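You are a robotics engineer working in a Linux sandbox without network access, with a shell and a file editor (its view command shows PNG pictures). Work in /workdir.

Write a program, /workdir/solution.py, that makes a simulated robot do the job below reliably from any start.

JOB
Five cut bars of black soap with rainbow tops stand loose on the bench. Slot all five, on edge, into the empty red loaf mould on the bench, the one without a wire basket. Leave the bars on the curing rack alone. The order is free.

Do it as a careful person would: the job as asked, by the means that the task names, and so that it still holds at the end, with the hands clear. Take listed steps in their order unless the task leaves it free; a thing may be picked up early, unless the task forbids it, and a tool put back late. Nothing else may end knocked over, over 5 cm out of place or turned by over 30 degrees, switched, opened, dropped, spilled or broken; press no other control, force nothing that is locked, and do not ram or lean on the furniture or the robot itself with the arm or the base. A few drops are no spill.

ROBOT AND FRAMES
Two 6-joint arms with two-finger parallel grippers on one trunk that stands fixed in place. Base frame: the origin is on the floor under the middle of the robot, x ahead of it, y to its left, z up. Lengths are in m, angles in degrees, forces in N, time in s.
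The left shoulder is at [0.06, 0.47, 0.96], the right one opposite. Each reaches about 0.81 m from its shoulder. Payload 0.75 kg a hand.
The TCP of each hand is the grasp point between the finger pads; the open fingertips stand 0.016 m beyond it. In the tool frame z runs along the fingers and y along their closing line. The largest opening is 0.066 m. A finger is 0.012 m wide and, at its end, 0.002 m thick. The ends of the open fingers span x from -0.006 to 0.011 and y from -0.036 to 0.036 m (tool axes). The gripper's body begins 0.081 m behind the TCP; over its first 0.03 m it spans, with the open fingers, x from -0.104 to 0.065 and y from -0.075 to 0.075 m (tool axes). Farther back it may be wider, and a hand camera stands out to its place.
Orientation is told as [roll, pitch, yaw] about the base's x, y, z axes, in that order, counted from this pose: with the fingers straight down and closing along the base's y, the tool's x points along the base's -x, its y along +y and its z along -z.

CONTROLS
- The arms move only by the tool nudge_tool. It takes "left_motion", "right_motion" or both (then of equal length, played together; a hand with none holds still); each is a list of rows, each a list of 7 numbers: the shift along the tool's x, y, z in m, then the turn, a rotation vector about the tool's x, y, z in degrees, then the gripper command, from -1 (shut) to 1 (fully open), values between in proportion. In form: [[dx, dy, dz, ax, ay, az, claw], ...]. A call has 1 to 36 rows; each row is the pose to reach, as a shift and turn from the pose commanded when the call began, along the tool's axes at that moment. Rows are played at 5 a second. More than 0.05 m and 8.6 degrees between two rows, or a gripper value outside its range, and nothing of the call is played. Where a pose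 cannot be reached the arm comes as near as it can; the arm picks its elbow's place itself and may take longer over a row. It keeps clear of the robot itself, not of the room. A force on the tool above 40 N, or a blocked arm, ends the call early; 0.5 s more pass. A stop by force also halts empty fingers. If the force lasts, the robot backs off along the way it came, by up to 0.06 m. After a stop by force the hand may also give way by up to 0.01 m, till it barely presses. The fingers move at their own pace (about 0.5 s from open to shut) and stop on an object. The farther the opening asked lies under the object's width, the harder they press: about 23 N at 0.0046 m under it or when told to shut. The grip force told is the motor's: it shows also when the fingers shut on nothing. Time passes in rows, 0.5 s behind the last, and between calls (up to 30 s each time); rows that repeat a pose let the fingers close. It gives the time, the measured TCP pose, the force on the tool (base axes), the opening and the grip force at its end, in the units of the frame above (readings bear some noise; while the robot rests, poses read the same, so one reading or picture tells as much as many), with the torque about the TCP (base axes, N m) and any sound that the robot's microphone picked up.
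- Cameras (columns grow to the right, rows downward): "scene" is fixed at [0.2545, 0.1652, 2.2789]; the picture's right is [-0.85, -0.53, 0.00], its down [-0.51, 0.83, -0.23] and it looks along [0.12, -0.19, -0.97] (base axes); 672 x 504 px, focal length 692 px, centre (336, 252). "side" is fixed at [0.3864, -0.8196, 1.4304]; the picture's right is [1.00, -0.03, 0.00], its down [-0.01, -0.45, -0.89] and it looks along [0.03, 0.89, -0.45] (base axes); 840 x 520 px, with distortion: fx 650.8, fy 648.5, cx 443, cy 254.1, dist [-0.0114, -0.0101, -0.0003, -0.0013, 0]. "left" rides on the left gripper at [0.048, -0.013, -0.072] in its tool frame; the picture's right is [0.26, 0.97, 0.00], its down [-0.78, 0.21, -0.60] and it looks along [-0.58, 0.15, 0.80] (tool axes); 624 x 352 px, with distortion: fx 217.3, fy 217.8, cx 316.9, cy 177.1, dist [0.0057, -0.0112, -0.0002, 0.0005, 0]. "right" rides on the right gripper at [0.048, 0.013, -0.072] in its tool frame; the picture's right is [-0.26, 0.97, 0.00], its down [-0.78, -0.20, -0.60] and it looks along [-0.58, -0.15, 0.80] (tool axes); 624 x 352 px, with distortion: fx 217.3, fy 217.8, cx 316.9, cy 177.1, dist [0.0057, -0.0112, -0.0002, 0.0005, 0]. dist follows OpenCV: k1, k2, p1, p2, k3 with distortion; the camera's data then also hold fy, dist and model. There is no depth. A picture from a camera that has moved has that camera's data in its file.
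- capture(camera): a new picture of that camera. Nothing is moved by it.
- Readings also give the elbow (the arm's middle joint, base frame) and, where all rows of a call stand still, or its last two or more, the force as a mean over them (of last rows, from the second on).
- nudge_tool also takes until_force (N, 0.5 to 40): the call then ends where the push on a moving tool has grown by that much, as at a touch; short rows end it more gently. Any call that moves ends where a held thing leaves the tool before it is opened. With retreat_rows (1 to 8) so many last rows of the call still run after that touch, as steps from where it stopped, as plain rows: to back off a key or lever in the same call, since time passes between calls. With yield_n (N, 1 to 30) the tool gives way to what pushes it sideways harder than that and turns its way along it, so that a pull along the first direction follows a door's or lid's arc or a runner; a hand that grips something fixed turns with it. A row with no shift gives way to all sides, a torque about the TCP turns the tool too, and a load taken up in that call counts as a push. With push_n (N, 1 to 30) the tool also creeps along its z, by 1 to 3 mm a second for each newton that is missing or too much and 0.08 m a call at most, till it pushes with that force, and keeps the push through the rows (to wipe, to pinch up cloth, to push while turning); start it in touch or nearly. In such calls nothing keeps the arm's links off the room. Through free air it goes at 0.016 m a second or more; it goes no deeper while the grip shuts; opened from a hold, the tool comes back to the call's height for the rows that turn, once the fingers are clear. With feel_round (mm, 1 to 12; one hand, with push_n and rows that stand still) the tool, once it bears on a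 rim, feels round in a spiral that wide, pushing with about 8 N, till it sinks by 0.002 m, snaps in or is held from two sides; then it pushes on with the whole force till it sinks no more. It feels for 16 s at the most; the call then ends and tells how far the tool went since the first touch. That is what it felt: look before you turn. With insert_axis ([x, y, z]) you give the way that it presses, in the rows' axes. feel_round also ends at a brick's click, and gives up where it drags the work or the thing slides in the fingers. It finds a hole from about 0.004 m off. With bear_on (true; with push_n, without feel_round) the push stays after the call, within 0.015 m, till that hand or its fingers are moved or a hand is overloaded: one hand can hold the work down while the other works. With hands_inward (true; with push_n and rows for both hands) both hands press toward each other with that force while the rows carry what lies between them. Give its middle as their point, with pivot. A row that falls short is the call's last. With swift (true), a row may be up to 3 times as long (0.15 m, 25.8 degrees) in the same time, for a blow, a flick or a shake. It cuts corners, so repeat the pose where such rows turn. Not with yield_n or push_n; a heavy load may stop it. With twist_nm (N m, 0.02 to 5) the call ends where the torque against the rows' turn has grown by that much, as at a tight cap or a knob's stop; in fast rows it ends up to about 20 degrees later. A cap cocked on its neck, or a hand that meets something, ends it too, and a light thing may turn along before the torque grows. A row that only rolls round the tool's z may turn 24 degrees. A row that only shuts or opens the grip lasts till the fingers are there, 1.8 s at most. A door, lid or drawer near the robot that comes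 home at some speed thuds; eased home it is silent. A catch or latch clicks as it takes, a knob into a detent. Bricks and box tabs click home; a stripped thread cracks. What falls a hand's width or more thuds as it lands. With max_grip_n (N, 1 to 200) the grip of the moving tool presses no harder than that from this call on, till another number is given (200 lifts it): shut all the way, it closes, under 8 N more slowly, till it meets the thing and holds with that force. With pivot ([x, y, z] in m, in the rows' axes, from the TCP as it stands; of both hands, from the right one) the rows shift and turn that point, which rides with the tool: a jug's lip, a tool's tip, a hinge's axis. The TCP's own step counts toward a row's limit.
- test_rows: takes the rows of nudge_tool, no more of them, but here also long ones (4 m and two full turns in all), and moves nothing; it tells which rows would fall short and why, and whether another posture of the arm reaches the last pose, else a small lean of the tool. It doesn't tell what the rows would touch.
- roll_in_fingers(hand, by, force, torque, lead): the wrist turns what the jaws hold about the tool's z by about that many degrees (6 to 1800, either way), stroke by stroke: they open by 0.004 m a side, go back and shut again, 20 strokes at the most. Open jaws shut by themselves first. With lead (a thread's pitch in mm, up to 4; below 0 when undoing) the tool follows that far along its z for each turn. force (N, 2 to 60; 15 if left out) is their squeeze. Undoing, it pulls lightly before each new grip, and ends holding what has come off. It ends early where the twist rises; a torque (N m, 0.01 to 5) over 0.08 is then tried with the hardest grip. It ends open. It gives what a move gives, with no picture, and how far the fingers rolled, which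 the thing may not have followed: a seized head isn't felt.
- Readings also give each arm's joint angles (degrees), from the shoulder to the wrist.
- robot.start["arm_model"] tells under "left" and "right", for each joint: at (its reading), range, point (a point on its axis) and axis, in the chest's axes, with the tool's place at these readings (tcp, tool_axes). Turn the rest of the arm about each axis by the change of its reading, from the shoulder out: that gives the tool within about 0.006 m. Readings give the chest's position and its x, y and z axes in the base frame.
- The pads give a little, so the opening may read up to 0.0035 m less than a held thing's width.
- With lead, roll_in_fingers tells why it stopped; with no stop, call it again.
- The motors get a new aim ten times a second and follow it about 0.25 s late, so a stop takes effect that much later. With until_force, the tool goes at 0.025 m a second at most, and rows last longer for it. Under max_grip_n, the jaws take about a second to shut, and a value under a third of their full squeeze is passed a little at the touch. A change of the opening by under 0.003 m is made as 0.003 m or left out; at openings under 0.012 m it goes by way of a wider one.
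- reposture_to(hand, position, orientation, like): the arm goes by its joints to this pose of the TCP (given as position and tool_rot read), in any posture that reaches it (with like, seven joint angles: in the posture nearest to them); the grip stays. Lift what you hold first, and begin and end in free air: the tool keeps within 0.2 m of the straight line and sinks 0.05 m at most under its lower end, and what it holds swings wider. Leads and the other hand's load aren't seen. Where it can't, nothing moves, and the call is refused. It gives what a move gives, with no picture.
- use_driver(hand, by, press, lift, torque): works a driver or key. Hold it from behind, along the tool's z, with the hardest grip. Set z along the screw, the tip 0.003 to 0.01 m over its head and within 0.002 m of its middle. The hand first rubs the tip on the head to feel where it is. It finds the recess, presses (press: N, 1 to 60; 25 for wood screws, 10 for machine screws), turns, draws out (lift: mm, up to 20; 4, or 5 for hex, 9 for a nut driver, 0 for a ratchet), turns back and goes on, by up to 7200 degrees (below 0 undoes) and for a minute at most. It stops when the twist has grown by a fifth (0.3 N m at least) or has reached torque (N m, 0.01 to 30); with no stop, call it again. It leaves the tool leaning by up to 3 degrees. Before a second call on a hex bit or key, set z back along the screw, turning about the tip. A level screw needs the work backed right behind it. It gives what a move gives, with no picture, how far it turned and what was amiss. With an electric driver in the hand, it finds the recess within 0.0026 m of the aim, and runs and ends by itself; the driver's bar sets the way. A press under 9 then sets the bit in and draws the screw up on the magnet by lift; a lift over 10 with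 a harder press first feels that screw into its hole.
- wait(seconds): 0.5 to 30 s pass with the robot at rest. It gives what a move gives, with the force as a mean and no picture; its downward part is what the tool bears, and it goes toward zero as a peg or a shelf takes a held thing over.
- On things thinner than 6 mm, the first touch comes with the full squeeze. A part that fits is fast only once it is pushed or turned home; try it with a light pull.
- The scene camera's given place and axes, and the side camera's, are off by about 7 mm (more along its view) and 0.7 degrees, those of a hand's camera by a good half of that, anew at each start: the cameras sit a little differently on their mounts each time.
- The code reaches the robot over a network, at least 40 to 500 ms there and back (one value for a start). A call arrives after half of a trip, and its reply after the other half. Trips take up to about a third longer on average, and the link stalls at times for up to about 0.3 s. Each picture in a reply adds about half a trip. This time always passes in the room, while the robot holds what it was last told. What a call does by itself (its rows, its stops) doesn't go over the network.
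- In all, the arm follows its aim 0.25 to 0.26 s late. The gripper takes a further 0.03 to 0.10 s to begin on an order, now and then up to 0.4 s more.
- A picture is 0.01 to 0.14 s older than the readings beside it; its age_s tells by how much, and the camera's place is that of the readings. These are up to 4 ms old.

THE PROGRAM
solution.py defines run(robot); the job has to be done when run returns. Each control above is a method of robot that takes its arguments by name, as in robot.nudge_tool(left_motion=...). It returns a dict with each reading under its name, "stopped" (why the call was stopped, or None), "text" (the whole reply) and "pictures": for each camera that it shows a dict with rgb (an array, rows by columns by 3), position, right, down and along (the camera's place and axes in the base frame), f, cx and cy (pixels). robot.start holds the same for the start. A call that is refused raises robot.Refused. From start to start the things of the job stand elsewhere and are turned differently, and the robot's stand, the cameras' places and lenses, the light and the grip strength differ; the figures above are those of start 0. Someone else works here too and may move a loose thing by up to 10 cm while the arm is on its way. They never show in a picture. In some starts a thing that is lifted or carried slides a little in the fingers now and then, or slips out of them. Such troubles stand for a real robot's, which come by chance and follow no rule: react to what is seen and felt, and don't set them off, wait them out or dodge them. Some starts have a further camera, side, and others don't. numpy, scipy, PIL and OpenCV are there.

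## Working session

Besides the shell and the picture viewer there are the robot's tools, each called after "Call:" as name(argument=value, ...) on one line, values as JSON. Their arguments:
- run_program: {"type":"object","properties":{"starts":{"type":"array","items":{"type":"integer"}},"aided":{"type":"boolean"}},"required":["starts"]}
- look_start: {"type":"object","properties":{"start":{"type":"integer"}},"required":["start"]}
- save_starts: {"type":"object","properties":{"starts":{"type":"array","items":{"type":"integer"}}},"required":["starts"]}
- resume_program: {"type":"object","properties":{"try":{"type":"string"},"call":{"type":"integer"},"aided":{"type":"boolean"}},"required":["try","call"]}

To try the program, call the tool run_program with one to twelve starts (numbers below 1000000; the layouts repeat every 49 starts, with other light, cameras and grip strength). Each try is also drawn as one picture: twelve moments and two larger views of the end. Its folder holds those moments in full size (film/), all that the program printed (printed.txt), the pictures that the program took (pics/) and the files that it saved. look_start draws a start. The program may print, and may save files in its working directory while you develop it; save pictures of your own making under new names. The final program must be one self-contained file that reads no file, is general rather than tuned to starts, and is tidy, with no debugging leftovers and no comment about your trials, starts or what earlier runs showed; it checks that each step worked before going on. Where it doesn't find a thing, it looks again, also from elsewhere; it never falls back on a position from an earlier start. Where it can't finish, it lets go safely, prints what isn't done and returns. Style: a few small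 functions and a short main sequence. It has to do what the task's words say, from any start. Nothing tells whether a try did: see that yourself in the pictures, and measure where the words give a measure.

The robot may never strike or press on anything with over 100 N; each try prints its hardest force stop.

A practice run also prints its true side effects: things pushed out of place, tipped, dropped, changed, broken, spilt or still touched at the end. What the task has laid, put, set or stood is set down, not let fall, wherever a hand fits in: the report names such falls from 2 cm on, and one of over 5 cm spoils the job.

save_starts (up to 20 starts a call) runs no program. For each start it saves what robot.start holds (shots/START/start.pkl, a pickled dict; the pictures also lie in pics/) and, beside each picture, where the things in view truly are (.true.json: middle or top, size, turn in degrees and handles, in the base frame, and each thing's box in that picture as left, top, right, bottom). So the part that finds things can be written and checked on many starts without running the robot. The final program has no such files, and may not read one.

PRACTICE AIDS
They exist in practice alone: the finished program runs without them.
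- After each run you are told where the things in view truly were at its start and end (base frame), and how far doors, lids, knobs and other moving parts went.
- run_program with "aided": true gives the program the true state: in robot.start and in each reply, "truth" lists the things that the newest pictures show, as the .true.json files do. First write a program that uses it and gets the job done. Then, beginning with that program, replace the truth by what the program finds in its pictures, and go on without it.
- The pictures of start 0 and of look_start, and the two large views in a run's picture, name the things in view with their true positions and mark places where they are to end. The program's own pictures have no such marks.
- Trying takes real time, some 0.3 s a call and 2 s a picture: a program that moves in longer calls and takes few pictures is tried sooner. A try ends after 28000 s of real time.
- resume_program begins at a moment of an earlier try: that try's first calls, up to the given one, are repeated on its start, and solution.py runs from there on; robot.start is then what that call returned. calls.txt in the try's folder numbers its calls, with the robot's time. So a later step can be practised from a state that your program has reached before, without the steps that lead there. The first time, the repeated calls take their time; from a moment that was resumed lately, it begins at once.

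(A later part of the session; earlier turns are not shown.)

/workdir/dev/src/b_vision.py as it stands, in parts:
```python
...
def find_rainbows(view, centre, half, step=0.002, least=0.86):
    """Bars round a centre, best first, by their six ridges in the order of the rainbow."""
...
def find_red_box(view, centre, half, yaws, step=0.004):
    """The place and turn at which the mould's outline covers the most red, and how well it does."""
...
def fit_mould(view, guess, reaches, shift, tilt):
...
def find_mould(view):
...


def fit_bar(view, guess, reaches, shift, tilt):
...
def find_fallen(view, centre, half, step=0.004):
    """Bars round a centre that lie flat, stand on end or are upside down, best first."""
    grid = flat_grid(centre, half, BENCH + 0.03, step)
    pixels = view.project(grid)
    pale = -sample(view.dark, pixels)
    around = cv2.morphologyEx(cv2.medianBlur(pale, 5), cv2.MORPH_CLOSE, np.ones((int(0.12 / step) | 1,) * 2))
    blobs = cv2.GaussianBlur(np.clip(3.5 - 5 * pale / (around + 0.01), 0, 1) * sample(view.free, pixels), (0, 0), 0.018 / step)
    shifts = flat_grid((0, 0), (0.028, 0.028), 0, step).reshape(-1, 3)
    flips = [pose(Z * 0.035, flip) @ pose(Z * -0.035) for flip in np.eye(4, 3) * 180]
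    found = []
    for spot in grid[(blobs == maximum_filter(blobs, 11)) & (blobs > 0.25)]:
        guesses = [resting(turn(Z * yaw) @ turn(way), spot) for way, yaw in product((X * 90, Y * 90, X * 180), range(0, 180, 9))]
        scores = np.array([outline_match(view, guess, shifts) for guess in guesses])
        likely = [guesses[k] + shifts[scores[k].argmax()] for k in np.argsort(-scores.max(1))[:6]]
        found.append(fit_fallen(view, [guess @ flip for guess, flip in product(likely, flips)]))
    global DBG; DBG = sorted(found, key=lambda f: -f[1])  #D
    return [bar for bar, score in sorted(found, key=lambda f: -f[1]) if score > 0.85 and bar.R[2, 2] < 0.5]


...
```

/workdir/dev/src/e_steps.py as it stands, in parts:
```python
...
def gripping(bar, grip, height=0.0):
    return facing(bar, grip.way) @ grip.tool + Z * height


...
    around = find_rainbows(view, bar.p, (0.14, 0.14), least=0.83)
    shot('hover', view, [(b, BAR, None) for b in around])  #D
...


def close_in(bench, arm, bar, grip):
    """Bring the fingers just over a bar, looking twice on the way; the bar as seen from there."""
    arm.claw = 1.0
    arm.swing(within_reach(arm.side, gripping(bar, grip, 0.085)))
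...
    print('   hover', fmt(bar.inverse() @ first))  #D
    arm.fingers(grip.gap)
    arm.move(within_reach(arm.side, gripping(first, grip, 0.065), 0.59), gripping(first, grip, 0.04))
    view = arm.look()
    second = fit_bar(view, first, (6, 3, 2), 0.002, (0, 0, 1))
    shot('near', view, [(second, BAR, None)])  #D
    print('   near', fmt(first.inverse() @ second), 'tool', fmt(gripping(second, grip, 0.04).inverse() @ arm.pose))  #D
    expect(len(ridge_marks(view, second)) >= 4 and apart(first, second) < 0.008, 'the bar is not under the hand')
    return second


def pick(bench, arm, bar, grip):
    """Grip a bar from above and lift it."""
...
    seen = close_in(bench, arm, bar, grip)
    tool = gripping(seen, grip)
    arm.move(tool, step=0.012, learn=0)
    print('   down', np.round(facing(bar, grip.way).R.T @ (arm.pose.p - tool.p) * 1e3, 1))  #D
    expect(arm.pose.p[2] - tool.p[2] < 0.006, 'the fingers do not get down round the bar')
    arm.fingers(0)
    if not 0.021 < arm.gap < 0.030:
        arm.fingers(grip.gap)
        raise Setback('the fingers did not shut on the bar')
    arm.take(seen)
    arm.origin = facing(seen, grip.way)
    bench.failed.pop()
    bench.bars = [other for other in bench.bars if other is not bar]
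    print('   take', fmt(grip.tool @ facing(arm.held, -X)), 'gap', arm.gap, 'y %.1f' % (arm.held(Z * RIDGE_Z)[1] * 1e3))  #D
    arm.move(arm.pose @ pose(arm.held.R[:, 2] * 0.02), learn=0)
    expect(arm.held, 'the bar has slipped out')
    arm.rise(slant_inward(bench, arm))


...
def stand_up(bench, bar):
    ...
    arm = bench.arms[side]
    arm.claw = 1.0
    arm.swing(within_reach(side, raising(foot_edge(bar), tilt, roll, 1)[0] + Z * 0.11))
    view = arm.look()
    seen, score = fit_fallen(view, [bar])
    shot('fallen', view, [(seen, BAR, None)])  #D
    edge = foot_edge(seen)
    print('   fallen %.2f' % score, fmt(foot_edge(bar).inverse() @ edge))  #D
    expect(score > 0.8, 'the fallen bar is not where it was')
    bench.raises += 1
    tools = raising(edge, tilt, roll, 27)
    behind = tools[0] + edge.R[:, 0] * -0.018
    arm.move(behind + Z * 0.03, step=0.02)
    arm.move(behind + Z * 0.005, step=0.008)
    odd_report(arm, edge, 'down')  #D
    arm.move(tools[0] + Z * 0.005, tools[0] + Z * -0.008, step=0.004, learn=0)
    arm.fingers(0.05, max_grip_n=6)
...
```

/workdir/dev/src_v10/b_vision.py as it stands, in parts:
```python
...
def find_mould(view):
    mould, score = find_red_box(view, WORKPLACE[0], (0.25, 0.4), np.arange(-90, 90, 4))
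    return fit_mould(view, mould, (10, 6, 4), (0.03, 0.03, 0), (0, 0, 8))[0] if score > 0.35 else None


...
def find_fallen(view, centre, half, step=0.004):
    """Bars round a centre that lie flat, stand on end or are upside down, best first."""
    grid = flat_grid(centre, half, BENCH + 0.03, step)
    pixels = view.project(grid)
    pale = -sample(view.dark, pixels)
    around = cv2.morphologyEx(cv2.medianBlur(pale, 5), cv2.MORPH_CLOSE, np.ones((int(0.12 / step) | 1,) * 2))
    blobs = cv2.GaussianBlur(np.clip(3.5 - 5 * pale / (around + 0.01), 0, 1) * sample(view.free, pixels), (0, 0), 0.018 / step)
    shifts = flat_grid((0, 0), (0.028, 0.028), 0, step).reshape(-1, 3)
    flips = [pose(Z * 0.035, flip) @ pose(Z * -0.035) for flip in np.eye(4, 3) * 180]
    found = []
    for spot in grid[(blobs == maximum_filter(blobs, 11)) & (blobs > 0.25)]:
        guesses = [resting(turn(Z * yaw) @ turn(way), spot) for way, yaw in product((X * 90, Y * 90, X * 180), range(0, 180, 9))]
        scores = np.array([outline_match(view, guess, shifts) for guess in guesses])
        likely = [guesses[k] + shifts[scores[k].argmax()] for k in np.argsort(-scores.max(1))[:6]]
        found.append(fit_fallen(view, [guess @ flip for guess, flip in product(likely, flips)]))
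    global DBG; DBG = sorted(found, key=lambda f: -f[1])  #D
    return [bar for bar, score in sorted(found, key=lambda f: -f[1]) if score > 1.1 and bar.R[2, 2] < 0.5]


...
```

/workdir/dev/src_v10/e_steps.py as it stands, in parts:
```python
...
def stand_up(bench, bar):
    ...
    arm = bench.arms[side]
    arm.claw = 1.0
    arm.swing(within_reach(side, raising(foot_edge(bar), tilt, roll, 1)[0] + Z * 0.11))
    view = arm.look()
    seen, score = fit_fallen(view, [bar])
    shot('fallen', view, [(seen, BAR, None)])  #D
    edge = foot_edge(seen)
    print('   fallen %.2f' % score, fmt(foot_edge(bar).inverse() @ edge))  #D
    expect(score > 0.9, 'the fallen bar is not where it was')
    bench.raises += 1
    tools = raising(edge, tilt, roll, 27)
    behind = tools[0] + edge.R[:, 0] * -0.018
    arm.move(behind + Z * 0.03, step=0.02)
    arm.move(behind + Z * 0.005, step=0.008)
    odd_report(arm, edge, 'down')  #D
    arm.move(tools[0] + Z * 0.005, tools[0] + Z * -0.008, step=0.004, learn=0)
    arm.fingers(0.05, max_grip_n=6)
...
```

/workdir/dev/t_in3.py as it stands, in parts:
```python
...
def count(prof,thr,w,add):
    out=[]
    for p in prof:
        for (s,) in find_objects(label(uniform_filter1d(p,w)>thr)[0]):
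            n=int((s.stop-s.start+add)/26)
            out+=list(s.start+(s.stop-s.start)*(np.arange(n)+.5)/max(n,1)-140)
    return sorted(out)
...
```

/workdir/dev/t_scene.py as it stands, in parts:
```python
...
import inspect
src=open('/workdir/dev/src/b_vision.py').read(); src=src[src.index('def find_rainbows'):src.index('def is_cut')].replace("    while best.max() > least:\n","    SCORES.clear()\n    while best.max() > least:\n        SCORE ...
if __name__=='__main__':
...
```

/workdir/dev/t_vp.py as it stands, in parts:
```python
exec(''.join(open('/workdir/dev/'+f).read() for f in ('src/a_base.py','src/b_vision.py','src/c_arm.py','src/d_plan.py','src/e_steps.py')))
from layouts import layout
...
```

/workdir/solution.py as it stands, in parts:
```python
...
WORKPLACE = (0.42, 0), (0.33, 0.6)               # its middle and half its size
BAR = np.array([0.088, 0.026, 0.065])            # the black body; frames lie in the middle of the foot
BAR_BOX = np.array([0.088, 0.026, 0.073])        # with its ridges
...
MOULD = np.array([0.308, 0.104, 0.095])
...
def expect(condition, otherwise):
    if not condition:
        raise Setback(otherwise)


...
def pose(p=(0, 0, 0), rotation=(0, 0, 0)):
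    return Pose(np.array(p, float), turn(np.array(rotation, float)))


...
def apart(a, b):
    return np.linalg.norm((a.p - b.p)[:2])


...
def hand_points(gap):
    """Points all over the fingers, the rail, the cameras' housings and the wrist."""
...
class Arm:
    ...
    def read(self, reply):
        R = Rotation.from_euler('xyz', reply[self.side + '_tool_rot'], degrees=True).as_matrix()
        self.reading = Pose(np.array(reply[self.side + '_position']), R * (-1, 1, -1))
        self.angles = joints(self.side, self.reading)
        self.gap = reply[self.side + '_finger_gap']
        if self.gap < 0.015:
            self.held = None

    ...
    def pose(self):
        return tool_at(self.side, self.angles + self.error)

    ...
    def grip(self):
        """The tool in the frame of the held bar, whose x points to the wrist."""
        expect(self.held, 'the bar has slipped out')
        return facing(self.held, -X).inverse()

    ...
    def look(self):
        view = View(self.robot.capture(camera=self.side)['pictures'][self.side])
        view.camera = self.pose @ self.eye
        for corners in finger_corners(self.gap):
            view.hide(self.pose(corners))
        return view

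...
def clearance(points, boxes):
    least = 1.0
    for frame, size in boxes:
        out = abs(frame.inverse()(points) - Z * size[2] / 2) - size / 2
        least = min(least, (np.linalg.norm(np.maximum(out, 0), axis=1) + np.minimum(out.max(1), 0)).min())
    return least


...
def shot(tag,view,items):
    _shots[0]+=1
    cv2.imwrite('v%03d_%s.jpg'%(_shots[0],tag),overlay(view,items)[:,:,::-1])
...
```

```bash
cd /workdir; cp -r dev/src dev/src_v10; python3 - <<'E'
def sub(f,a,b):
    p='dev/src/'+f; s=open(p).read(); assert s.count(a)==1,(f,a,s.count(a)); open(p,'w').write(s.replace(a,b))
sub('b_vision.py','''    mould, score = find_red_box(view, WORKPLACE[0], (0.25, 0.4), np.arange(-90, 90, 4))
    return fit_mould(view, mould, (10, 6, 4), (0.03, 0.03, 0), (0, 0, 8))[0] if score > 0.35 else None
''','''    """The mould, or None. One of its ends may be out of the picture, so it is tried at several places along its length."""
    box, score = find_red_box(view, WORKPLACE[0], (0.25, 0.4), np.arange(-90, 90, 4))
    fits = [fit_mould(view, box @ pose(X * along), (10, 6, 4), (0.03, 0.03, 0), (0, 0, 8)) for along in (0, 0.025, -0.025)]
    return max(fits, key=lambda f: len(f[1]))[0] if score > 0.35 else None
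''')
sub('b_vision.py','if score > 1.1 and','if score > 0.85 and')
sub('e_steps.py',"expect(score > 0.9, 'the fallen","expect(score > 0.8, 'the fallen")
sub('e_steps.py','''def close_in(bench, arm, bar, grip):
''','''def recognise(bench, view, bar, grip):
    """A bar as the hand sees it from above, provided that nothing has come into the way of the grip."""
    around = find_rainbows(view, bar.p, (0.14, 0.14), least=0.83)
    shot('hover', view, [(b, BAR, None) for b in around])  #D
    same = [b for b in around if apart(b, bar) < 0.04 and b.R[:, 0] @ bar.R[:, 0] > 0.97]
    expect(same, 'the bar is not where it was')
    found = min(same, key=partial(apart, bar))
    boxes = [(b, BAR_BOX) for b in around if b is not found] + [(bench.mould, MOULD)]
    if apart(found, bar) < 0.02:
        boxes = [box for box in boxes if all(apart(box[0], known) > 0.025 for known in [bench.mould, *bench.bars, *bench.slotted])]
    expect(clearance(gripping(found, grip)(hand_points(grip.gap)), boxes) > 0.005, 'something has come into the way')
    return fit_bar(view, found, (6, 3, 2), (0.005, 0.005, 0.002), (0, 0, 2))


def close_in(bench, arm, bar, grip):
''')
sub('e_steps.py','''    view = arm.look()
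    around = find_rainbows(view, bar.p, (0.14, 0.14), least=0.83)
    same = [b for b in around if apart(b, bar) < 0.02 and b.R[:, 0] @ bar.R[:, 0] > 0.97]
    new = [(b, BAR_BOX) for b in around if all(apart(b, known) > 0.025 for known in bench.bars + bench.slotted)]
    shot('hover', view, [(b, BAR, None) for b in around])  #D
    expect(same and clearance(gripping(bar, grip)(hand_points(grip.gap)), new) > 0.005, 'a bar is not where it was')
    first = fit_bar(view, same[0], (6, 3, 2), (0.005, 0.005, 0.002), (0, 0, 2))
''','''    first = recognise(bench, arm.look(), bar, grip)
''')
sub('e_steps.py','''    seen = close_in(bench, arm, bar, grip)
    tool = gripping(seen, grip)
    bench.failed.append(tool)
''','''    bench.failed.append(gripping(bar, grip))
    seen = close_in(bench, arm, bar, grip)
    tool = gripping(seen, grip)
''')
E
dev/build.sh; grep -n "def recognise" -A 32 solution.py
```

```text
1356 ../solution.py
996:def recognise(bench, view, bar, grip):
997-    """A bar as the hand sees it from above, provided that nothing has come into the way of the grip."""
998-    around = find_rainbows(view, bar.p, (0.14, 0.14), least=0.83)
999-    shot('hover', view, [(b, BAR, None) for b in around])  #D
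1000-    same = [b for b in around if apart(b, bar) < 0.04 and b.R[:, 0] @ bar.R[:, 0] > 0.97]
1001-    expect(same, 'the bar is not where it was')
1002-    found = min(same, key=partial(apart, bar))
1003-    boxes = [(b, BAR_BOX) for b in around if b is not found] + [(bench.mould, MOULD)]
1004-    if apart(found, bar) < 0.02:
1005-        boxes = [box for box in boxes if all(apart(box[0], known) > 0.025 for known in [bench.mould, *bench.bars, *bench.slotted])]
1006-    expect(clearance(gripping(found, grip)(hand_points(grip.gap)), boxes) > 0.005, 'something has come into the way')
1007-    return fit_bar(view, found, (6, 3, 2), (0.005, 0.005, 0.002), (0, 0, 2))
1008-
1009-
1010-def close_in(bench, arm, bar, grip):
1011-    """Bring the fingers just over a bar, looking twice on the way; the bar as seen from there."""
1012-    arm.claw = 1.0
1013-    arm.swing(within_reach(arm.side, gripping(bar, grip, 0.085)))
1014-    first = recognise(bench, arm.look(), bar, grip)
1015-    print('   hover', fmt(bar.inverse() @ first))  #D
1016-    arm.fingers(grip.gap)
1017-    arm.move(within_reach(arm.side, gripping(first, grip, 0.065), 0.59), gripping(first, grip, 0.04))
1018-    view = arm.look()
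1019-    second = fit_bar(view, first, (6, 3, 2), 0.002, (0, 0, 1))
1020-    shot('near', view, [(second, BAR, None)])  #D
1021-    print('   near', fmt(first.inverse() @ second), 'tool', fmt(gripping(second, grip, 0.04).inverse() @ arm.pose))  #D
1022-    expect(len(ridge_marks(view, second)) >= 4 and apart(first, second) < 0.008, 'the bar is not under the hand')
1023-    return second
1024-
1025-
1026-def pick(bench, arm, bar, grip):
1027-    """Grip a bar from above and lift it."""
1028-    bench.failed.append(gripping(bar, grip))
```

Call:
run_program(starts=[153,158,177,178,179,180,182,184,186,187,189,192], aided=true)

```text
start 153: the program ran to its end; ended at 437 s after 214 calls; force stops 0; side effects: rainbow bar is still touched; picture: runs/048_start153/film.png
truly, at the start (base frame, m): bar of rainbow soap middle [0.314, 0.175, 0.936], turned -67.0 degrees; spare mould top [0.407, 0.027, 0.906], turned 177.0 degrees; bar of rainbow soap middle [0.304, -0.145, 0.936], turned 123.0 degrees; bar of rainbow soap middle [0.34, 0.265, 0.936], turned 25.0 degrees; bar of rainbow soap middle [0.314, -0.259, 0.936], turned -13.0 degrees; bar of rainbow soap middle [0.394, -0.119, 0.936], turned -83.0 degrees; empty loaf mould middle [0.407, 0.027, 0.947], turned 177.0 degrees; pink spatula spoon middle [0.562, 0.258, 0.904], turned -47.0 degrees; kitchen scale tare button middle [0.574, 0.37, 0.919], slid to -0.0 (shut 0.0, open 0.002)
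truly, at the end (base frame, m): bar of rainbow soap middle [0.433, 0.026, 0.942], turned -92.0 degrees; spare mould top [0.407, 0.027, 0.906], turned 178.0 degrees; bar of rainbow soap middle [0.397, 0.028, 0.942], turned 88.0 degrees; bar of rainbow soap middle [0.471, 0.024, 0.942], turned 88.0 degrees; bar of rainbow soap middle [0.194, -0.291, 0.872], turned 0.0 degrees; bar of rainbow soap middle [0.361, 0.029, 0.942], turned -92.0 degrees; washing-up liquid middle [0.3, -1.005, 1.006], turned -110.0 degrees; batch card middle [0.305, 0.995, 0.9], turned 0.0 degrees; stick blender middle [0.57, 0.71, 1.07], turned -90.0 degrees; rubber stamp middle [0.44, 0.995, 0.939], turned -90.0 degrees
truly, parts that move: kitchen scale tare button slides from 0 (shut) to 2 (open) mm: -0 at the start, -0 to -0 on the way, -0 at the end; microwave door turns from 0 (shut) to 100 (open) degrees: 0 at the start, 0 to 0 on the way, 0 at the end; top right drawer unit drawer slides from 0 (shut) to 475 (open) mm: 0 at the start, 0 to 0 on the way, 0 at the end; key of the stick blender slides from 0 (shut) to 3 (open) mm: -0 at the start, -0 to -0 on the way, -0 at the end; dial turns from 0 (shut) to 355 (open) degrees: 0 at the start, 0 to 0 on the way, 0 at the end
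Not done: 1 of the bars not seen on edge in the mould.

start 158: the program ran to its end; ended at 397 s after 191 calls; force stops 0; side effects: none; picture: runs/048_start158/film.png
truly, at the start (base frame, m): bar of rainbow soap middle [0.269, 0.294, 0.936], turned 162.0 degrees; spare mould top [0.352, 0.011, 0.906], turned 4.0 degrees; bar of rainbow soap middle [0.263, -0.116, 0.936], turned -95.0 degrees; bar of rainbow soap middle [0.344, 0.148, 0.936], turned -129.0 degrees; bar of rainbow soap middle [0.485, -0.133, 0.936], turned -110.0 degrees; bar of rainbow soap middle [0.519, -0.232, 0.936], turned 1.0 degrees; empty loaf mould middle [0.352, 0.011, 0.947], turned 4.0 degrees; pink spatula spoon middle [0.562, 0.258, 0.904], turned -47.0 degrees; kitchen scale tare button middle [0.574, 0.37, 0.919], slid to -0.0 (shut 0.0, open 0.002)
truly, at the end (base frame, m): bar of rainbow soap middle [0.399, 0.016, 0.942], turned 94.0 degrees; bar of rainbow soap middle [0.354, 0.013, 0.942], turned -86.0 degrees; bar of rainbow soap middle [0.446, 0.019, 0.942], turned -86.0 degrees; bar of rainbow soap middle [0.307, 0.009, 0.942], turned -86.0 degrees; bar of rainbow soap middle [0.258, 0.005, 0.942], turned 94.0 degrees; lid middle [0.3, -1.005, 1.106], turned -110.0 degrees; soap trimming middle [0.373, -0.824, 0.906], turned -18.0 degrees; washing-up liquid middle [0.3, -1.005, 1.006], turned -110.0 degrees; soap trimming middle [0.402, -0.781, 0.904], turned -65.0 degrees; soap trimming middle [0.368, -0.913, 0.905], turned 76.0 degrees; soap trimming middle [0.401, -0.867, 0.904], turned 29.0 degrees; sponge middle [0.555, -0.74, 0.916]
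truly, parts that move: kitchen scale tare button slides from 0 (shut) to 2 (open) mm: -0 at the start, -0 to -0 on the way, -0 at the end; microwave door turns from 0 (shut) to 100 (open) degrees: 0 at the start, 0 to 0 on the way, 0 at the end; key of the stick blender slides from 0 (shut) to 3 (open) mm: -0 at the start, -0 to -0 on the way, -0 at the end
All five bars are on edge in the mould.

start 177: the program ran to its end; ended at 413 s after 182 calls; force stops 0; side effects: none; picture: runs/048_start177/film.png
truly, at the start (base frame, m): bar of rainbow soap middle [0.328, 0.138, 0.936], turned 87.0 degrees; spare mould top [0.385, -0.019, 0.906], turned -1.0 degrees; bar of rainbow soap middle [0.332, -0.145, 0.936], turned 83.0 degrees; bar of rainbow soap middle [0.408, 0.298, 0.936], turned 5.0 degrees; bar of rainbow soap middle [0.42, -0.209, 0.936], turned 114.0 degrees; bar of rainbow soap middle [0.586, -0.247, 0.936], turned -145.0 degrees; empty loaf mould middle [0.385, -0.019, 0.947], turned -1.0 degrees; pink spatula spoon middle [0.612, 0.258, 0.904], turned -47.0 degrees
truly, at the end (base frame, m): bar of rainbow soap middle [0.34, -0.02, 0.942], turned 87.0 degrees; spare mould top [0.386, -0.023, 0.906], turned -2.0 degrees; bar of rainbow soap middle [0.377, -0.022, 0.942], turned 88.0 degrees; bar of rainbow soap middle [0.291, -0.019, 0.942], turned 88.0 degrees; bar of rainbow soap middle [0.45, -0.025, 0.942], turned 88.0 degrees; bar of rainbow soap middle [0.412, -0.023, 0.942], turned -92.0 degrees; batch card middle [0.355, 0.995, 0.9], turned 0.0 degrees
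truly, parts that move: key of the stick blender slides from 0 (shut) to 3 (open) mm: -0 at the start, -0 to -0 on the way, -0 at the end; dial turns from 0 (shut) to 355 (open) degrees: 0 at the start, 0 to 0 on the way, 0 at the end; top left drawer unit drawer slides from 0 (shut) to 475 (open) mm: 0 at the start, 0 to 0 on the way, 0 at the end; top right drawer unit drawer slides from 0 (shut) to 475 (open) mm: 0 at the start, 0 to 0 on the way, 0 at the end; microwave door turns from 0 (shut) to 100 (open) degrees: 0 at the start, 0 to 0 on the way, 0 at the end; kitchen scale tare button slides from 0 (shut) to 2 (open) mm: -0 at the start, -0 to -0 on the way, -0 at the end
All five bars are on edge in the mould.

start 178: the program ran to its end; ended at 396 s after 196 calls; force stops 0; side effects: none; picture: runs/048_start178/film.png
truly, at the start (base frame, m): bar of rainbow soap middle [0.321, 0.358, 0.936], turned -168.0 degrees; spare mould top [0.368, 0.003, 0.906], turned 177.0 degrees; bar of rainbow soap middle [0.281, -0.195, 0.936], turned -48.0 degrees; bar of rainbow soap middle [0.393, 0.179, 0.936], turned -98.0 degrees; bar of rainbow soap middle [0.397, -0.114, 0.936], turned -17.0 degrees; bar of rainbow soap middle [0.545, -0.097, 0.936], turned 167.0 degrees; empty loaf mould middle [0.368, 0.003, 0.947], turned 177.0 degrees; pink spatula spoon middle [0.562, 0.308, 0.904], turned -47.0 degrees
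truly, at the end (base frame, m): bar of rainbow soap middle [0.272, 0.009, 0.942], turned 87.0 degrees; spare mould top [0.369, 0.003, 0.906], turned 177.0 degrees; bar of rainbow soap middle [0.431, -0.001, 0.942], turned -93.0 degrees; bar of rainbow soap middle [0.359, 0.003, 0.942], turned -94.0 degrees; bar of rainbow soap middle [0.323, 0.006, 0.942], turned 86.0 degrees; bar of rainbow soap middle [0.4, 0.001, 0.942], turned -93.0 degrees; soap trimming middle [0.373, -0.774, 0.906], turned -18.0 degrees; soap trimming middle [0.403, -0.731, 0.904], turned -65.0 degrees; batch card middle [0.305, 1.045, 0.9], turned 0.0 degrees; key of the stick blender middle [0.545, 0.76, 1.208], slid to -0.0 (shut 0.0, open 0.003); stick blender middle [0.57, 0.76, 1.07], turned -90.0 degrees; rubber stamp middle [0.44, 1.045, 0.939], turned -90.0 degrees
truly, parts that move: key of the stick blender slides from 0 (shut) to 3 (open) mm: -0 at the start, -0 to -0 on the way, -0 at the end; kitchen scale tare button slides from 0 (shut) to 2 (open) mm: -0 at the start, -0 to -0 on the way, -0 at the end; dial turns from 0 (shut) to 355 (open) degrees: 0 at the start, 0 to 0 on the way, 0 at the end; top left drawer unit drawer slides from 0 (shut) to 475 (open) mm: 0 at the start, 0 to 0 on the way, 0 at the end; microwave door turns from 0 (shut) to 100 (open) degrees: 0 at the start, 0 to 0 on the way, 0 at the end
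All five bars are on edge in the mould.

start 179: the program ran to its end; ended at 406 s after 193 calls; force stops 0; side effects: none; picture: runs/048_start179/film.png
truly, at the start (base frame, m): bar of rainbow soap middle [0.325, 0.197, 0.936], turned 170.0 degrees; spare mould top [0.391, -0.004, 0.906], turned 86.0 degrees; bar of rainbow soap middle [0.253, -0.222, 0.936], turned 159.0 degrees; bar of rainbow soap middle [0.411, 0.214, 0.936], turned -105.0 degrees; bar of rainbow soap middle [0.341, -0.356, 0.936], turned 161.0 degrees; bar of rainbow soap middle [0.458, -0.227, 0.936], turned 127.0 degrees; empty loaf mould middle [0.391, -0.004, 0.947], turned 86.0 degrees; pink spatula spoon middle [0.562, 0.208, 0.904], turned -47.0 degrees; kitchen scale tare button middle [0.574, 0.32, 0.919], slid to -0.0 (shut 0.0, open 0.002)
truly, at the end (base frame, m): bar of rainbow soap middle [0.394, 0.089, 0.942], turned 177.0 degrees; spare mould top [0.389, -0.003, 0.906], turned 87.0 degrees; bar of rainbow soap middle [0.386, -0.049, 0.942], turned 177.0 degrees; bar of rainbow soap middle [0.392, 0.044, 0.942], turned -3.0 degrees; bar of rainbow soap middle [0.389, -0.004, 0.942], turned 177.0 degrees; bar of rainbow soap middle [0.383, -0.1, 0.942], turned -4.0 degrees; batch card middle [0.305, 0.945, 0.9], turned 0.0 degrees; soap trimming middle [0.373, -0.874, 0.906], turned -18.0 degrees; soap trimming middle [0.403, -0.831, 0.904], turned -65.0 degrees; lid middle [0.3, -1.055, 1.106], turned -110.0 degrees; soap trimming middle [0.401, -0.917, 0.904], turned 29.0 degrees; washing-up liquid middle [0.3, -1.055, 1.006], turned -110.0 degrees; soap trimming middle [0.368, -0.963, 0.905], turned 76.0 degrees; rubber stamp middle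 [0.44, 0.945, 0.939], turned -90.0 degrees; stick blender middle [0.57, 0.66, 1.07], turned -90.0 degrees; sponge middle [0.555, -0.79, 0.916]
truly, parts that move: kitchen scale tare button slides from 0 (shut) to 2 (open) mm: -0 at the start, -0 to -0 on the way, -0 at the end; dial turns from 0 (shut) to 355 (open) degrees: 0 at the start, 0 to 0 on the way, 0 at the end; microwave door turns from 0 (shut) to 100 (open) degrees: 0 at the start, 0 to 0 on the way, 0 at the end; key of the stick blender slides from 0 (shut) to 3 (open) mm: -0 at the start, -0 to -0 on the way, -0 at the end
All five bars are on edge in the mould.

start 180: the program ran to its end; ended at 497 s after 240 calls; force stops 0; side effects: none; picture: runs/048_start180/film.png
truly, at the start (base frame, m): bar of rainbow soap middle [0.344, 0.277, 0.936], turned -51.0 degrees; spare mould top [0.386, -0.044, 0.906], turned -179.0 degrees; bar of rainbow soap middle [0.258, -0.18, 0.936], turned -142.0 degrees; bar of rainbow soap middle [0.461, 0.112, 0.936], turned 115.0 degrees; bar of rainbow soap middle [0.354, -0.279, 0.936], turned -111.0 degrees; bar of rainbow soap middle [0.469, -0.186, 0.936], turned 147.0 degrees; empty loaf mould middle [0.386, -0.044, 0.947], turned -179.0 degrees; pink spatula spoon middle [0.562, 0.258, 0.904], turned -47.0 degrees
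truly, at the end (base frame, m): bar of rainbow soap middle [0.383, -0.047, 0.942], turned -91.0 degrees; bar of rainbow soap middle [0.456, -0.048, 0.942], turned -91.0 degrees; bar of rainbow soap middle [0.339, -0.047, 0.942], turned 89.0 degrees; bar of rainbow soap middle [0.421, -0.048, 0.942], turned -91.0 degrees; bar of rainbow soap middle [0.291, -0.046, 0.942], turned -91.0 degrees; soap trimming middle [0.373, -0.824, 0.906], turned -18.0 degrees; washing-up liquid middle [0.3, -1.005, 1.006], turned -110.0 degrees; soap trimming middle [0.403, -0.781, 0.904], turned -65.0 degrees; soap trimming middle [0.368, -0.913, 0.905], turned 76.0 degrees; soap trimming middle [0.401, -0.867, 0.904], turned 29.0 degrees; batch card middle [0.305, 0.995, 0.9], turned 0.0 degrees; key of the stick blender middle [0.545, 0.71, 1.208], slid to -0.0 (shut 0.0, open 0.003); stick blender middle [0.57, 0.71, 1.07], turned -90.0 degrees; rubber stamp middle [0.44, 0.995, 0.939], turned -90.0 degrees; sponge middle [0.555, -0.74, 0.916]
truly, parts that move: key of the stick blender slides from 0 (shut) to 3 (open) mm: -0 at the start, -0 to -0 on the way, -0 at the end; dial turns from 0 (shut) to 355 (open) degrees: 0 at the start, 0 to 0 on the way, 0 at the end; kitchen scale tare button slides from 0 (shut) to 2 (open) mm: -0 at the start, -0 to -0 on the way, -0 at the end; microwave door turns from 0 (shut) to 100 (open) degrees: 0 at the start, 0 to 0 on the way, 0 at the end; top right drawer unit drawer slides from 0 (shut) to 475 (open) mm: 0 at the start, 0 to 0 on the way, 0 at the end
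All five bars are on edge in the mould.

start 182: the program ran to its end; ended at 378 s after 190 calls; force stops 0; side effects: none; picture: runs/048_start182/film.png
truly, at the start (base frame, m): bar of rainbow soap middle [0.375, 0.183, 0.936], turned 29.0 degrees; spare mould top [0.437, -0.044, 0.906], turned -179.0 degrees; bar of rainbow soap middle [0.371, -0.289, 0.936], turned 69.0 degrees; bar of rainbow soap middle [0.439, 0.081, 0.936], turned -38.0 degrees; bar of rainbow soap middle [0.444, -0.255, 0.936], turned 106.0 degrees; bar of rainbow soap middle [0.606, -0.278, 0.936], turned -99.0 degrees; empty loaf mould middle [0.437, -0.044, 0.947], turned -179.0 degrees; key of the stick blender middle [0.645, 0.61, 1.208], slid to -0.0 (shut 0.0, open 0.003); stick blender middle [0.67, 0.61, 1.07], turned -90.0 degrees; kitchen scale tare button middle [0.674, 0.27, 0.919], slid to -0.0 (shut 0.0, open 0.002); mixing pitcher middle [0.754, 0.505, 0.978], turned -10.0 degrees; dial middle [0.7, 0.73, 0.948], turned to 0.0 degrees (shut 0.0, open 355.0); kitchen scale middle [0.76, 0.325, 0.909], turned -90.0 degrees; kitchen timer middle [0.7, 0.73, 0.917], turned -80.0 degrees
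truly, at the end (base frame, m): bar of rainbow soap middle [0.392, -0.046, 0.942], turned 90.0 degrees; bar of rainbow soap middle [0.501, -0.045, 0.942], turned 90.0 degrees; bar of rainbow soap middle [0.342, -0.047, 0.942], turned -90.0 degrees; bar of rainbow soap middle [0.426, -0.045, 0.942], turned -90.0 degrees; bar of rainbow soap middle [0.46, -0.045, 0.942], turned -90.0 degrees; soap trimming middle [0.473, -0.924, 0.906], turned -18.0 degrees; soap trimming middle [0.503, -0.881, 0.904], turned -65.0 degrees; lid middle [0.4, -1.105, 1.106], turned -110.0 degrees
truly, parts that move: key of the stick blender slides from 0 (shut) to 3 (open) mm: -0 at the start, -0 to -0 on the way, -0 at the end; kitchen scale tare button slides from 0 (shut) to 2 (open) mm: -0 at the start, -0 to -0 on the way, -0 at the end; dial turns from 0 (shut) to 355 (open) degrees: 0 at the start, 0 to 0 on the way, 0 at the end; top left drawer unit drawer slides from 0 (shut) to 475 (open) mm: 0 at the start, 0 to 0 on the way, 0 at the end
All five bars are on edge in the mould.

start 184: the program ran to its end; ended at 501 s after 220 calls; force stops 0; side effects: none; picture: runs/048_start184/film.png
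truly, at the start (base frame, m): bar of rainbow soap middle [0.411, 0.236, 0.936], turned -143.0 degrees; spare mould top [0.35, 0.052, 0.906], turned -177.0 degrees; bar of rainbow soap middle [0.356, -0.176, 0.936], turned 46.0 degrees; bar of rainbow soap middle [0.353, 0.338, 0.936], turned -31.0 degrees; bar of rainbow soap middle [0.349, -0.093, 0.936], turned -178.0 degrees; bar of rainbow soap middle [0.523, -0.056, 0.936], turned -161.0 degrees; empty loaf mould middle [0.35, 0.052, 0.947], turned -177.0 degrees; pink spatula spoon middle [0.562, 0.358, 0.904], turned -47.0 degrees; wire basket middle [0.714, 0.102, 0.957], turned -79.0 degrees; rainbow soap loaf middle [0.715, 0.1, 0.952]; loaf mould middle [0.715, 0.1, 0.953], turned -79.0 degrees
truly, at the end (base frame, m): bar of rainbow soap middle [0.444, 0.061, 0.942], turned 95.0 degrees; spare mould top [0.351, 0.054, 0.906], turned -175.0 degrees; bar of rainbow soap middle [0.256, 0.046, 0.942], turned -85.0 degrees; bar of rainbow soap middle [0.398, 0.057, 0.942], turned 95.0 degrees; bar of rainbow soap middle [0.348, 0.053, 0.942], turned -85.0 degrees; bar of rainbow soap middle [0.306, 0.05, 0.942], turned -85.0 degrees; lid middle [0.3, -0.905, 1.106], turned -110.0 degrees; washing-up liquid middle [0.3, -0.905, 1.006], turned -110.0 degrees; soap trimming middle [0.373, -0.724, 0.906], turned -18.0 degrees; soap trimming middle [0.368, -0.813, 0.905], turned 76.0 degrees; soap trimming middle [0.401, -0.767, 0.904], turned 29.0 degrees; soap trimming middle [0.403, -0.681, 0.904], turned -65.0 degrees
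truly, parts that move: kitchen scale tare button slides from 0 (shut) to 2 (open) mm: -0 at the start, -0 to -0 on the way, -0 at the end; microwave door turns from 0 (shut) to 100 (open) degrees: 0 at the start, 0 to 0 on the way, 0 at the end; top left drawer unit drawer slides from 0 (shut) to 475 (open) mm: 0 at the start, 0 to 0 on the way, 0 at the end; dial turns from 0 (shut) to 355 (open) degrees: 0 at the start, 0 to 0 on the way, 0 at the end; microwave power dial turns from 0 (shut) to 180 (open) degrees: 180 at the start, 180 to 180 on the way, 180 at the end
All five bars are on edge in the mould.

start 186: the program ran to its end; ended at 430 s after 188 calls; force stops 0; side effects: none; picture: runs/048_start186/film.png
truly, at the start (base frame, m): bar of rainbow soap middle [0.249, 0.282, 0.936], turned 134.0 degrees; bar of rainbow soap middle [0.261, -0.123, 0.936], turned -94.0 degrees; bar of rainbow soap middle [0.422, 0.225, 0.936], turned 131.0 degrees; bar of rainbow soap middle [0.243, -0.264, 0.936], turned -65.0 degrees; bar of rainbow soap middle [0.484, -0.116, 0.936], turned -5.0 degrees; empty loaf mould middle [0.369, 0.033, 0.947], turned 176.0 degrees; pink spatula spoon middle [0.562, 0.258, 0.904], turned -47.0 degrees; kitchen scale tare button middle [0.574, 0.37, 0.919], slid to -0.0 (shut 0.0, open 0.002)
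truly, at the end (base frame, m): bar of rainbow soap middle [0.417, 0.033, 0.942], turned -93.0 degrees; spare mould top [0.37, 0.035, 0.906], turned 177.0 degrees; bar of rainbow soap middle [0.324, 0.038, 0.942], turned -93.0 degrees; bar of rainbow soap middle [0.463, 0.03, 0.942], turned 87.0 degrees; bar of rainbow soap middle [0.373, 0.035, 0.942], turned -93.0 degrees; bar of rainbow soap middle [0.275, 0.04, 0.942], turned 87.0 degrees; batch card middle [0.305, 0.995, 0.9], turned 0.0 degrees; key of the stick blender middle [0.545, 0.71, 1.208], slid to -0.0 (shut 0.0, open 0.003); stick blender middle [0.57, 0.71, 1.07], turned -90.0 degrees; rubber stamp middle [0.44, 0.995, 0.939], turned -90.0 degrees
truly, parts that move: kitchen scale tare button slides from 0 (shut) to 2 (open) mm: -0 at the start, -0 to -0 on the way, -0 at the end; key of the stick blender slides from 0 (shut) to 3 (open) mm: -0 at the start, -0 to -0 on the way, -0 at the end; dial turns from 0 (shut) to 355 (open) degrees: 0 at the start, 0 to 0 on the way, 0 at the end; microwave door turns from 0 (shut) to 100 (open) degrees: 0 at the start, 0 to 0 on the way, 0 at the end; top right drawer unit drawer slides from 0 (shut) to 475 (open) mm: 0 at the start, 0 to 0 on the way, 0 at the end
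All five bars are on edge in the mould.

start 187: the program ran to its end; ended at 408 s after 186 calls; force stops 0; side effects: none; picture: runs/048_start187/film.png
truly, at the start (base frame, m): bar of rainbow soap middle [0.264, 0.271, 0.936], turned 139.0 degrees; spare mould top [0.391, 0.022, 0.906], turned -5.0 degrees; bar of rainbow soap middle [0.237, -0.272, 0.936], turned -78.0 degrees; bar of rainbow soap middle [0.415, 0.164, 0.936], turned -81.0 degrees; bar of rainbow soap middle [0.408, -0.268, 0.936], turned 38.0 degrees; bar of rainbow soap middle [0.415, -0.122, 0.936], turned -101.0 degrees; empty loaf mould middle [0.391, 0.022, 0.947], turned -5.0 degrees; pink spatula spoon middle [0.562, 0.258, 0.904], turned -47.0 degrees
truly, at the end (base frame, m): bar of rainbow soap middle [0.414, 0.019, 0.942], turned -94.0 degrees; spare mould top [0.391, 0.021, 0.906], turned -4.0 degrees; bar of rainbow soap middle [0.297, 0.028, 0.942], turned -94.0 degrees; bar of rainbow soap middle [0.454, 0.016, 0.942], turned -94.0 degrees; bar of rainbow soap middle [0.344, 0.024, 0.942], turned -94.0 degrees; bar of rainbow soap middle [0.382, 0.021, 0.942], turned -94.0 degrees; batch card middle [0.305, 0.995, 0.9], turned 0.0 degrees
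truly, parts that move: kitchen scale tare button slides from 0 (shut) to 2 (open) mm: -0 at the start, -0 to -0 on the way, -0 at the end; microwave door turns from 0 (shut) to 100 (open) degrees: 0 at the start, 0 to 0 on the way, 0 at the end; top right drawer unit drawer slides from 0 (shut) to 475 (open) mm: 0 at the start, 0 to 0 on the way, 0 at the end; key of the stick blender slides from 0 (shut) to 3 (open) mm: -0 at the start, -0 to -0 on the way, -0 at the end; dial turns from 0 (shut) to 355 (open) degrees: 0 at the start, 0 to 0 on the way, 0 at the end
All five bars are on edge in the mould.

start 189: the program ran to its end; ended at 540 s after 253 calls; force stops 0; side effects: none; picture: runs/048_start189/film.png
truly, at the start (base frame, m): bar of rainbow soap middle [0.246, 0.139, 0.936], turned -115.0 degrees; bar of rainbow soap middle [0.28, -0.204, 0.936], turned 21.0 degrees; bar of rainbow soap middle [0.462, 0.101, 0.936], turned 172.0 degrees; bar of rainbow soap middle [0.41, -0.209, 0.936], turned 176.0 degrees; bar of rainbow soap middle [0.425, -0.119, 0.936], turned 79.0 degrees; empty loaf mould middle [0.404, -0.001, 0.947], turned 179.0 degrees; pink spatula spoon middle [0.562, 0.258, 0.904], turned -47.0 degrees; cup of green batter middle [0.67, -0.325, 0.95], turned -80.0 degrees
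truly, at the end (base frame, m): bar of rainbow soap middle [0.308, 0.003, 0.942], turned 89.0 degrees; bar of rainbow soap middle [0.455, 0.0, 0.942], turned -90.0 degrees; bar of rainbow soap middle [0.36, 0.001, 0.942], turned 89.0 degrees; bar of rainbow soap middle [0.393, 0.001, 0.942], turned -91.0 degrees; bar of rainbow soap middle [0.429, 0.0, 0.942], turned 90.0 degrees; lid middle [0.3, -1.005, 1.106], turned -110.0 degrees; soap trimming middle [0.373, -0.824, 0.906], turned -18.0 degrees; washing-up liquid middle [0.3, -1.005, 1.006], turned -110.0 degrees; soap trimming middle [0.403, -0.781, 0.904], turned -65.0 degrees; soap trimming middle [0.368, -0.913, 0.905], turned 76.0 degrees; soap trimming middle [0.401, -0.867, 0.904], turned 29.0 degrees; sponge middle [0.555, -0.74, 0.916]
truly, parts that move: dial turns from 0 (shut) to 355 (open) degrees: 0 at the start, 0 to 0 on the way, 0 at the end; top left drawer unit drawer slides from 0 (shut) to 475 (open) mm: 0 at the start, 0 to 0 on the way, 0 at the end; kitchen scale tare button slides from 0 (shut) to 2 (open) mm: -0 at the start, -0 to -0 on the way, -0 at the end; top right drawer unit drawer slides from 0 (shut) to 475 (open) mm: 0 at the start, 0 to 0 on the way, 0 at the end; microwave door turns from 0 (shut) to 100 (open) degrees: 0 at the start, 0 to 0 on the way, 0 at the end
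All five bars are on edge in the mould.

start 192: the program ran to its end; ended at 520 s after 240 calls; force stops 1, the hardest at 49 N; side effects: none; picture: runs/048_start192/film.png
truly, at the start (base frame, m): bar of rainbow soap middle [0.263, 0.252, 0.936], turned -158.0 degrees; spare mould top [0.417, -0.024, 0.906], turned -7.0 degrees; bar of rainbow soap middle [0.306, -0.173, 0.936], turned -105.0 degrees; bar of rainbow soap middle [0.428, 0.188, 0.936], turned 124.0 degrees; bar of rainbow soap middle [0.41, -0.127, 0.936], turned -175.0 degrees; bar of rainbow soap middle [0.492, -0.209, 0.936], turned -39.0 degrees; empty loaf mould middle [0.417, -0.024, 0.947], turned -7.0 degrees; pink spatula spoon middle [0.562, 0.208, 0.904], turned -47.0 degrees; kitchen scale tare button middle [0.574, 0.32, 0.919], slid to -0.0 (shut 0.0, open 0.002)
truly, at the end (base frame, m): bar of rainbow soap middle [0.387, -0.021, 0.942], turned 81.0 degrees; spare mould top [0.431, -0.027, 0.906], turned -9.0 degrees; bar of rainbow soap middle [0.491, -0.037, 0.942], turned -99.0 degrees; bar of rainbow soap middle [0.335, -0.012, 0.942], turned 81.0 degrees; bar of rainbow soap middle [0.454, -0.031, 0.942], turned -99.0 degrees; bar of rainbow soap middle [0.42, -0.026, 0.942], turned 81.0 degrees; batch card middle [0.305, 0.945, 0.9], turned 0.0 degrees; rubber stamp middle [0.44, 0.945, 0.939], turned -90.0 degrees; key of the stick blender middle [0.545, 0.66, 1.208], slid to -0.0 (shut 0.0, open 0.003); stick blender middle [0.57, 0.66, 1.07], turned -90.0 degrees
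truly, parts that move: kitchen scale tare button slides from 0 (shut) to 2 (open) mm: -0 at the start, -0 to -0 on the way, -0 at the end; key of the stick blender slides from 0 (shut) to 3 (open) mm: -0 at the start, -0 to -0 on the way, -0 at the end; dial turns from 0 (shut) to 355 (open) degrees: 0 at the start, 0 to 0 on the way, 0 at the end; top left drawer unit drawer slides from 0 (shut) to 475 (open) mm: 0 at the start, 0 to 0 on the way, 0 at the end; microwave door turns from 0 (shut) to 100 (open) degrees: 0 at the start, 0 to 0 on the way, 0 at the end; hot plate stir dial turns from 0 (shut) to 180 (open) degrees: 0 at the start, 0 to 0 on the way, 0 at the end; trigger of the thermometer slides from 0 (shut) to 5 (open) mm: -0 at the start, -0 to -0 on the way, -0 at the end
All five bars are on edge in the mould.
```

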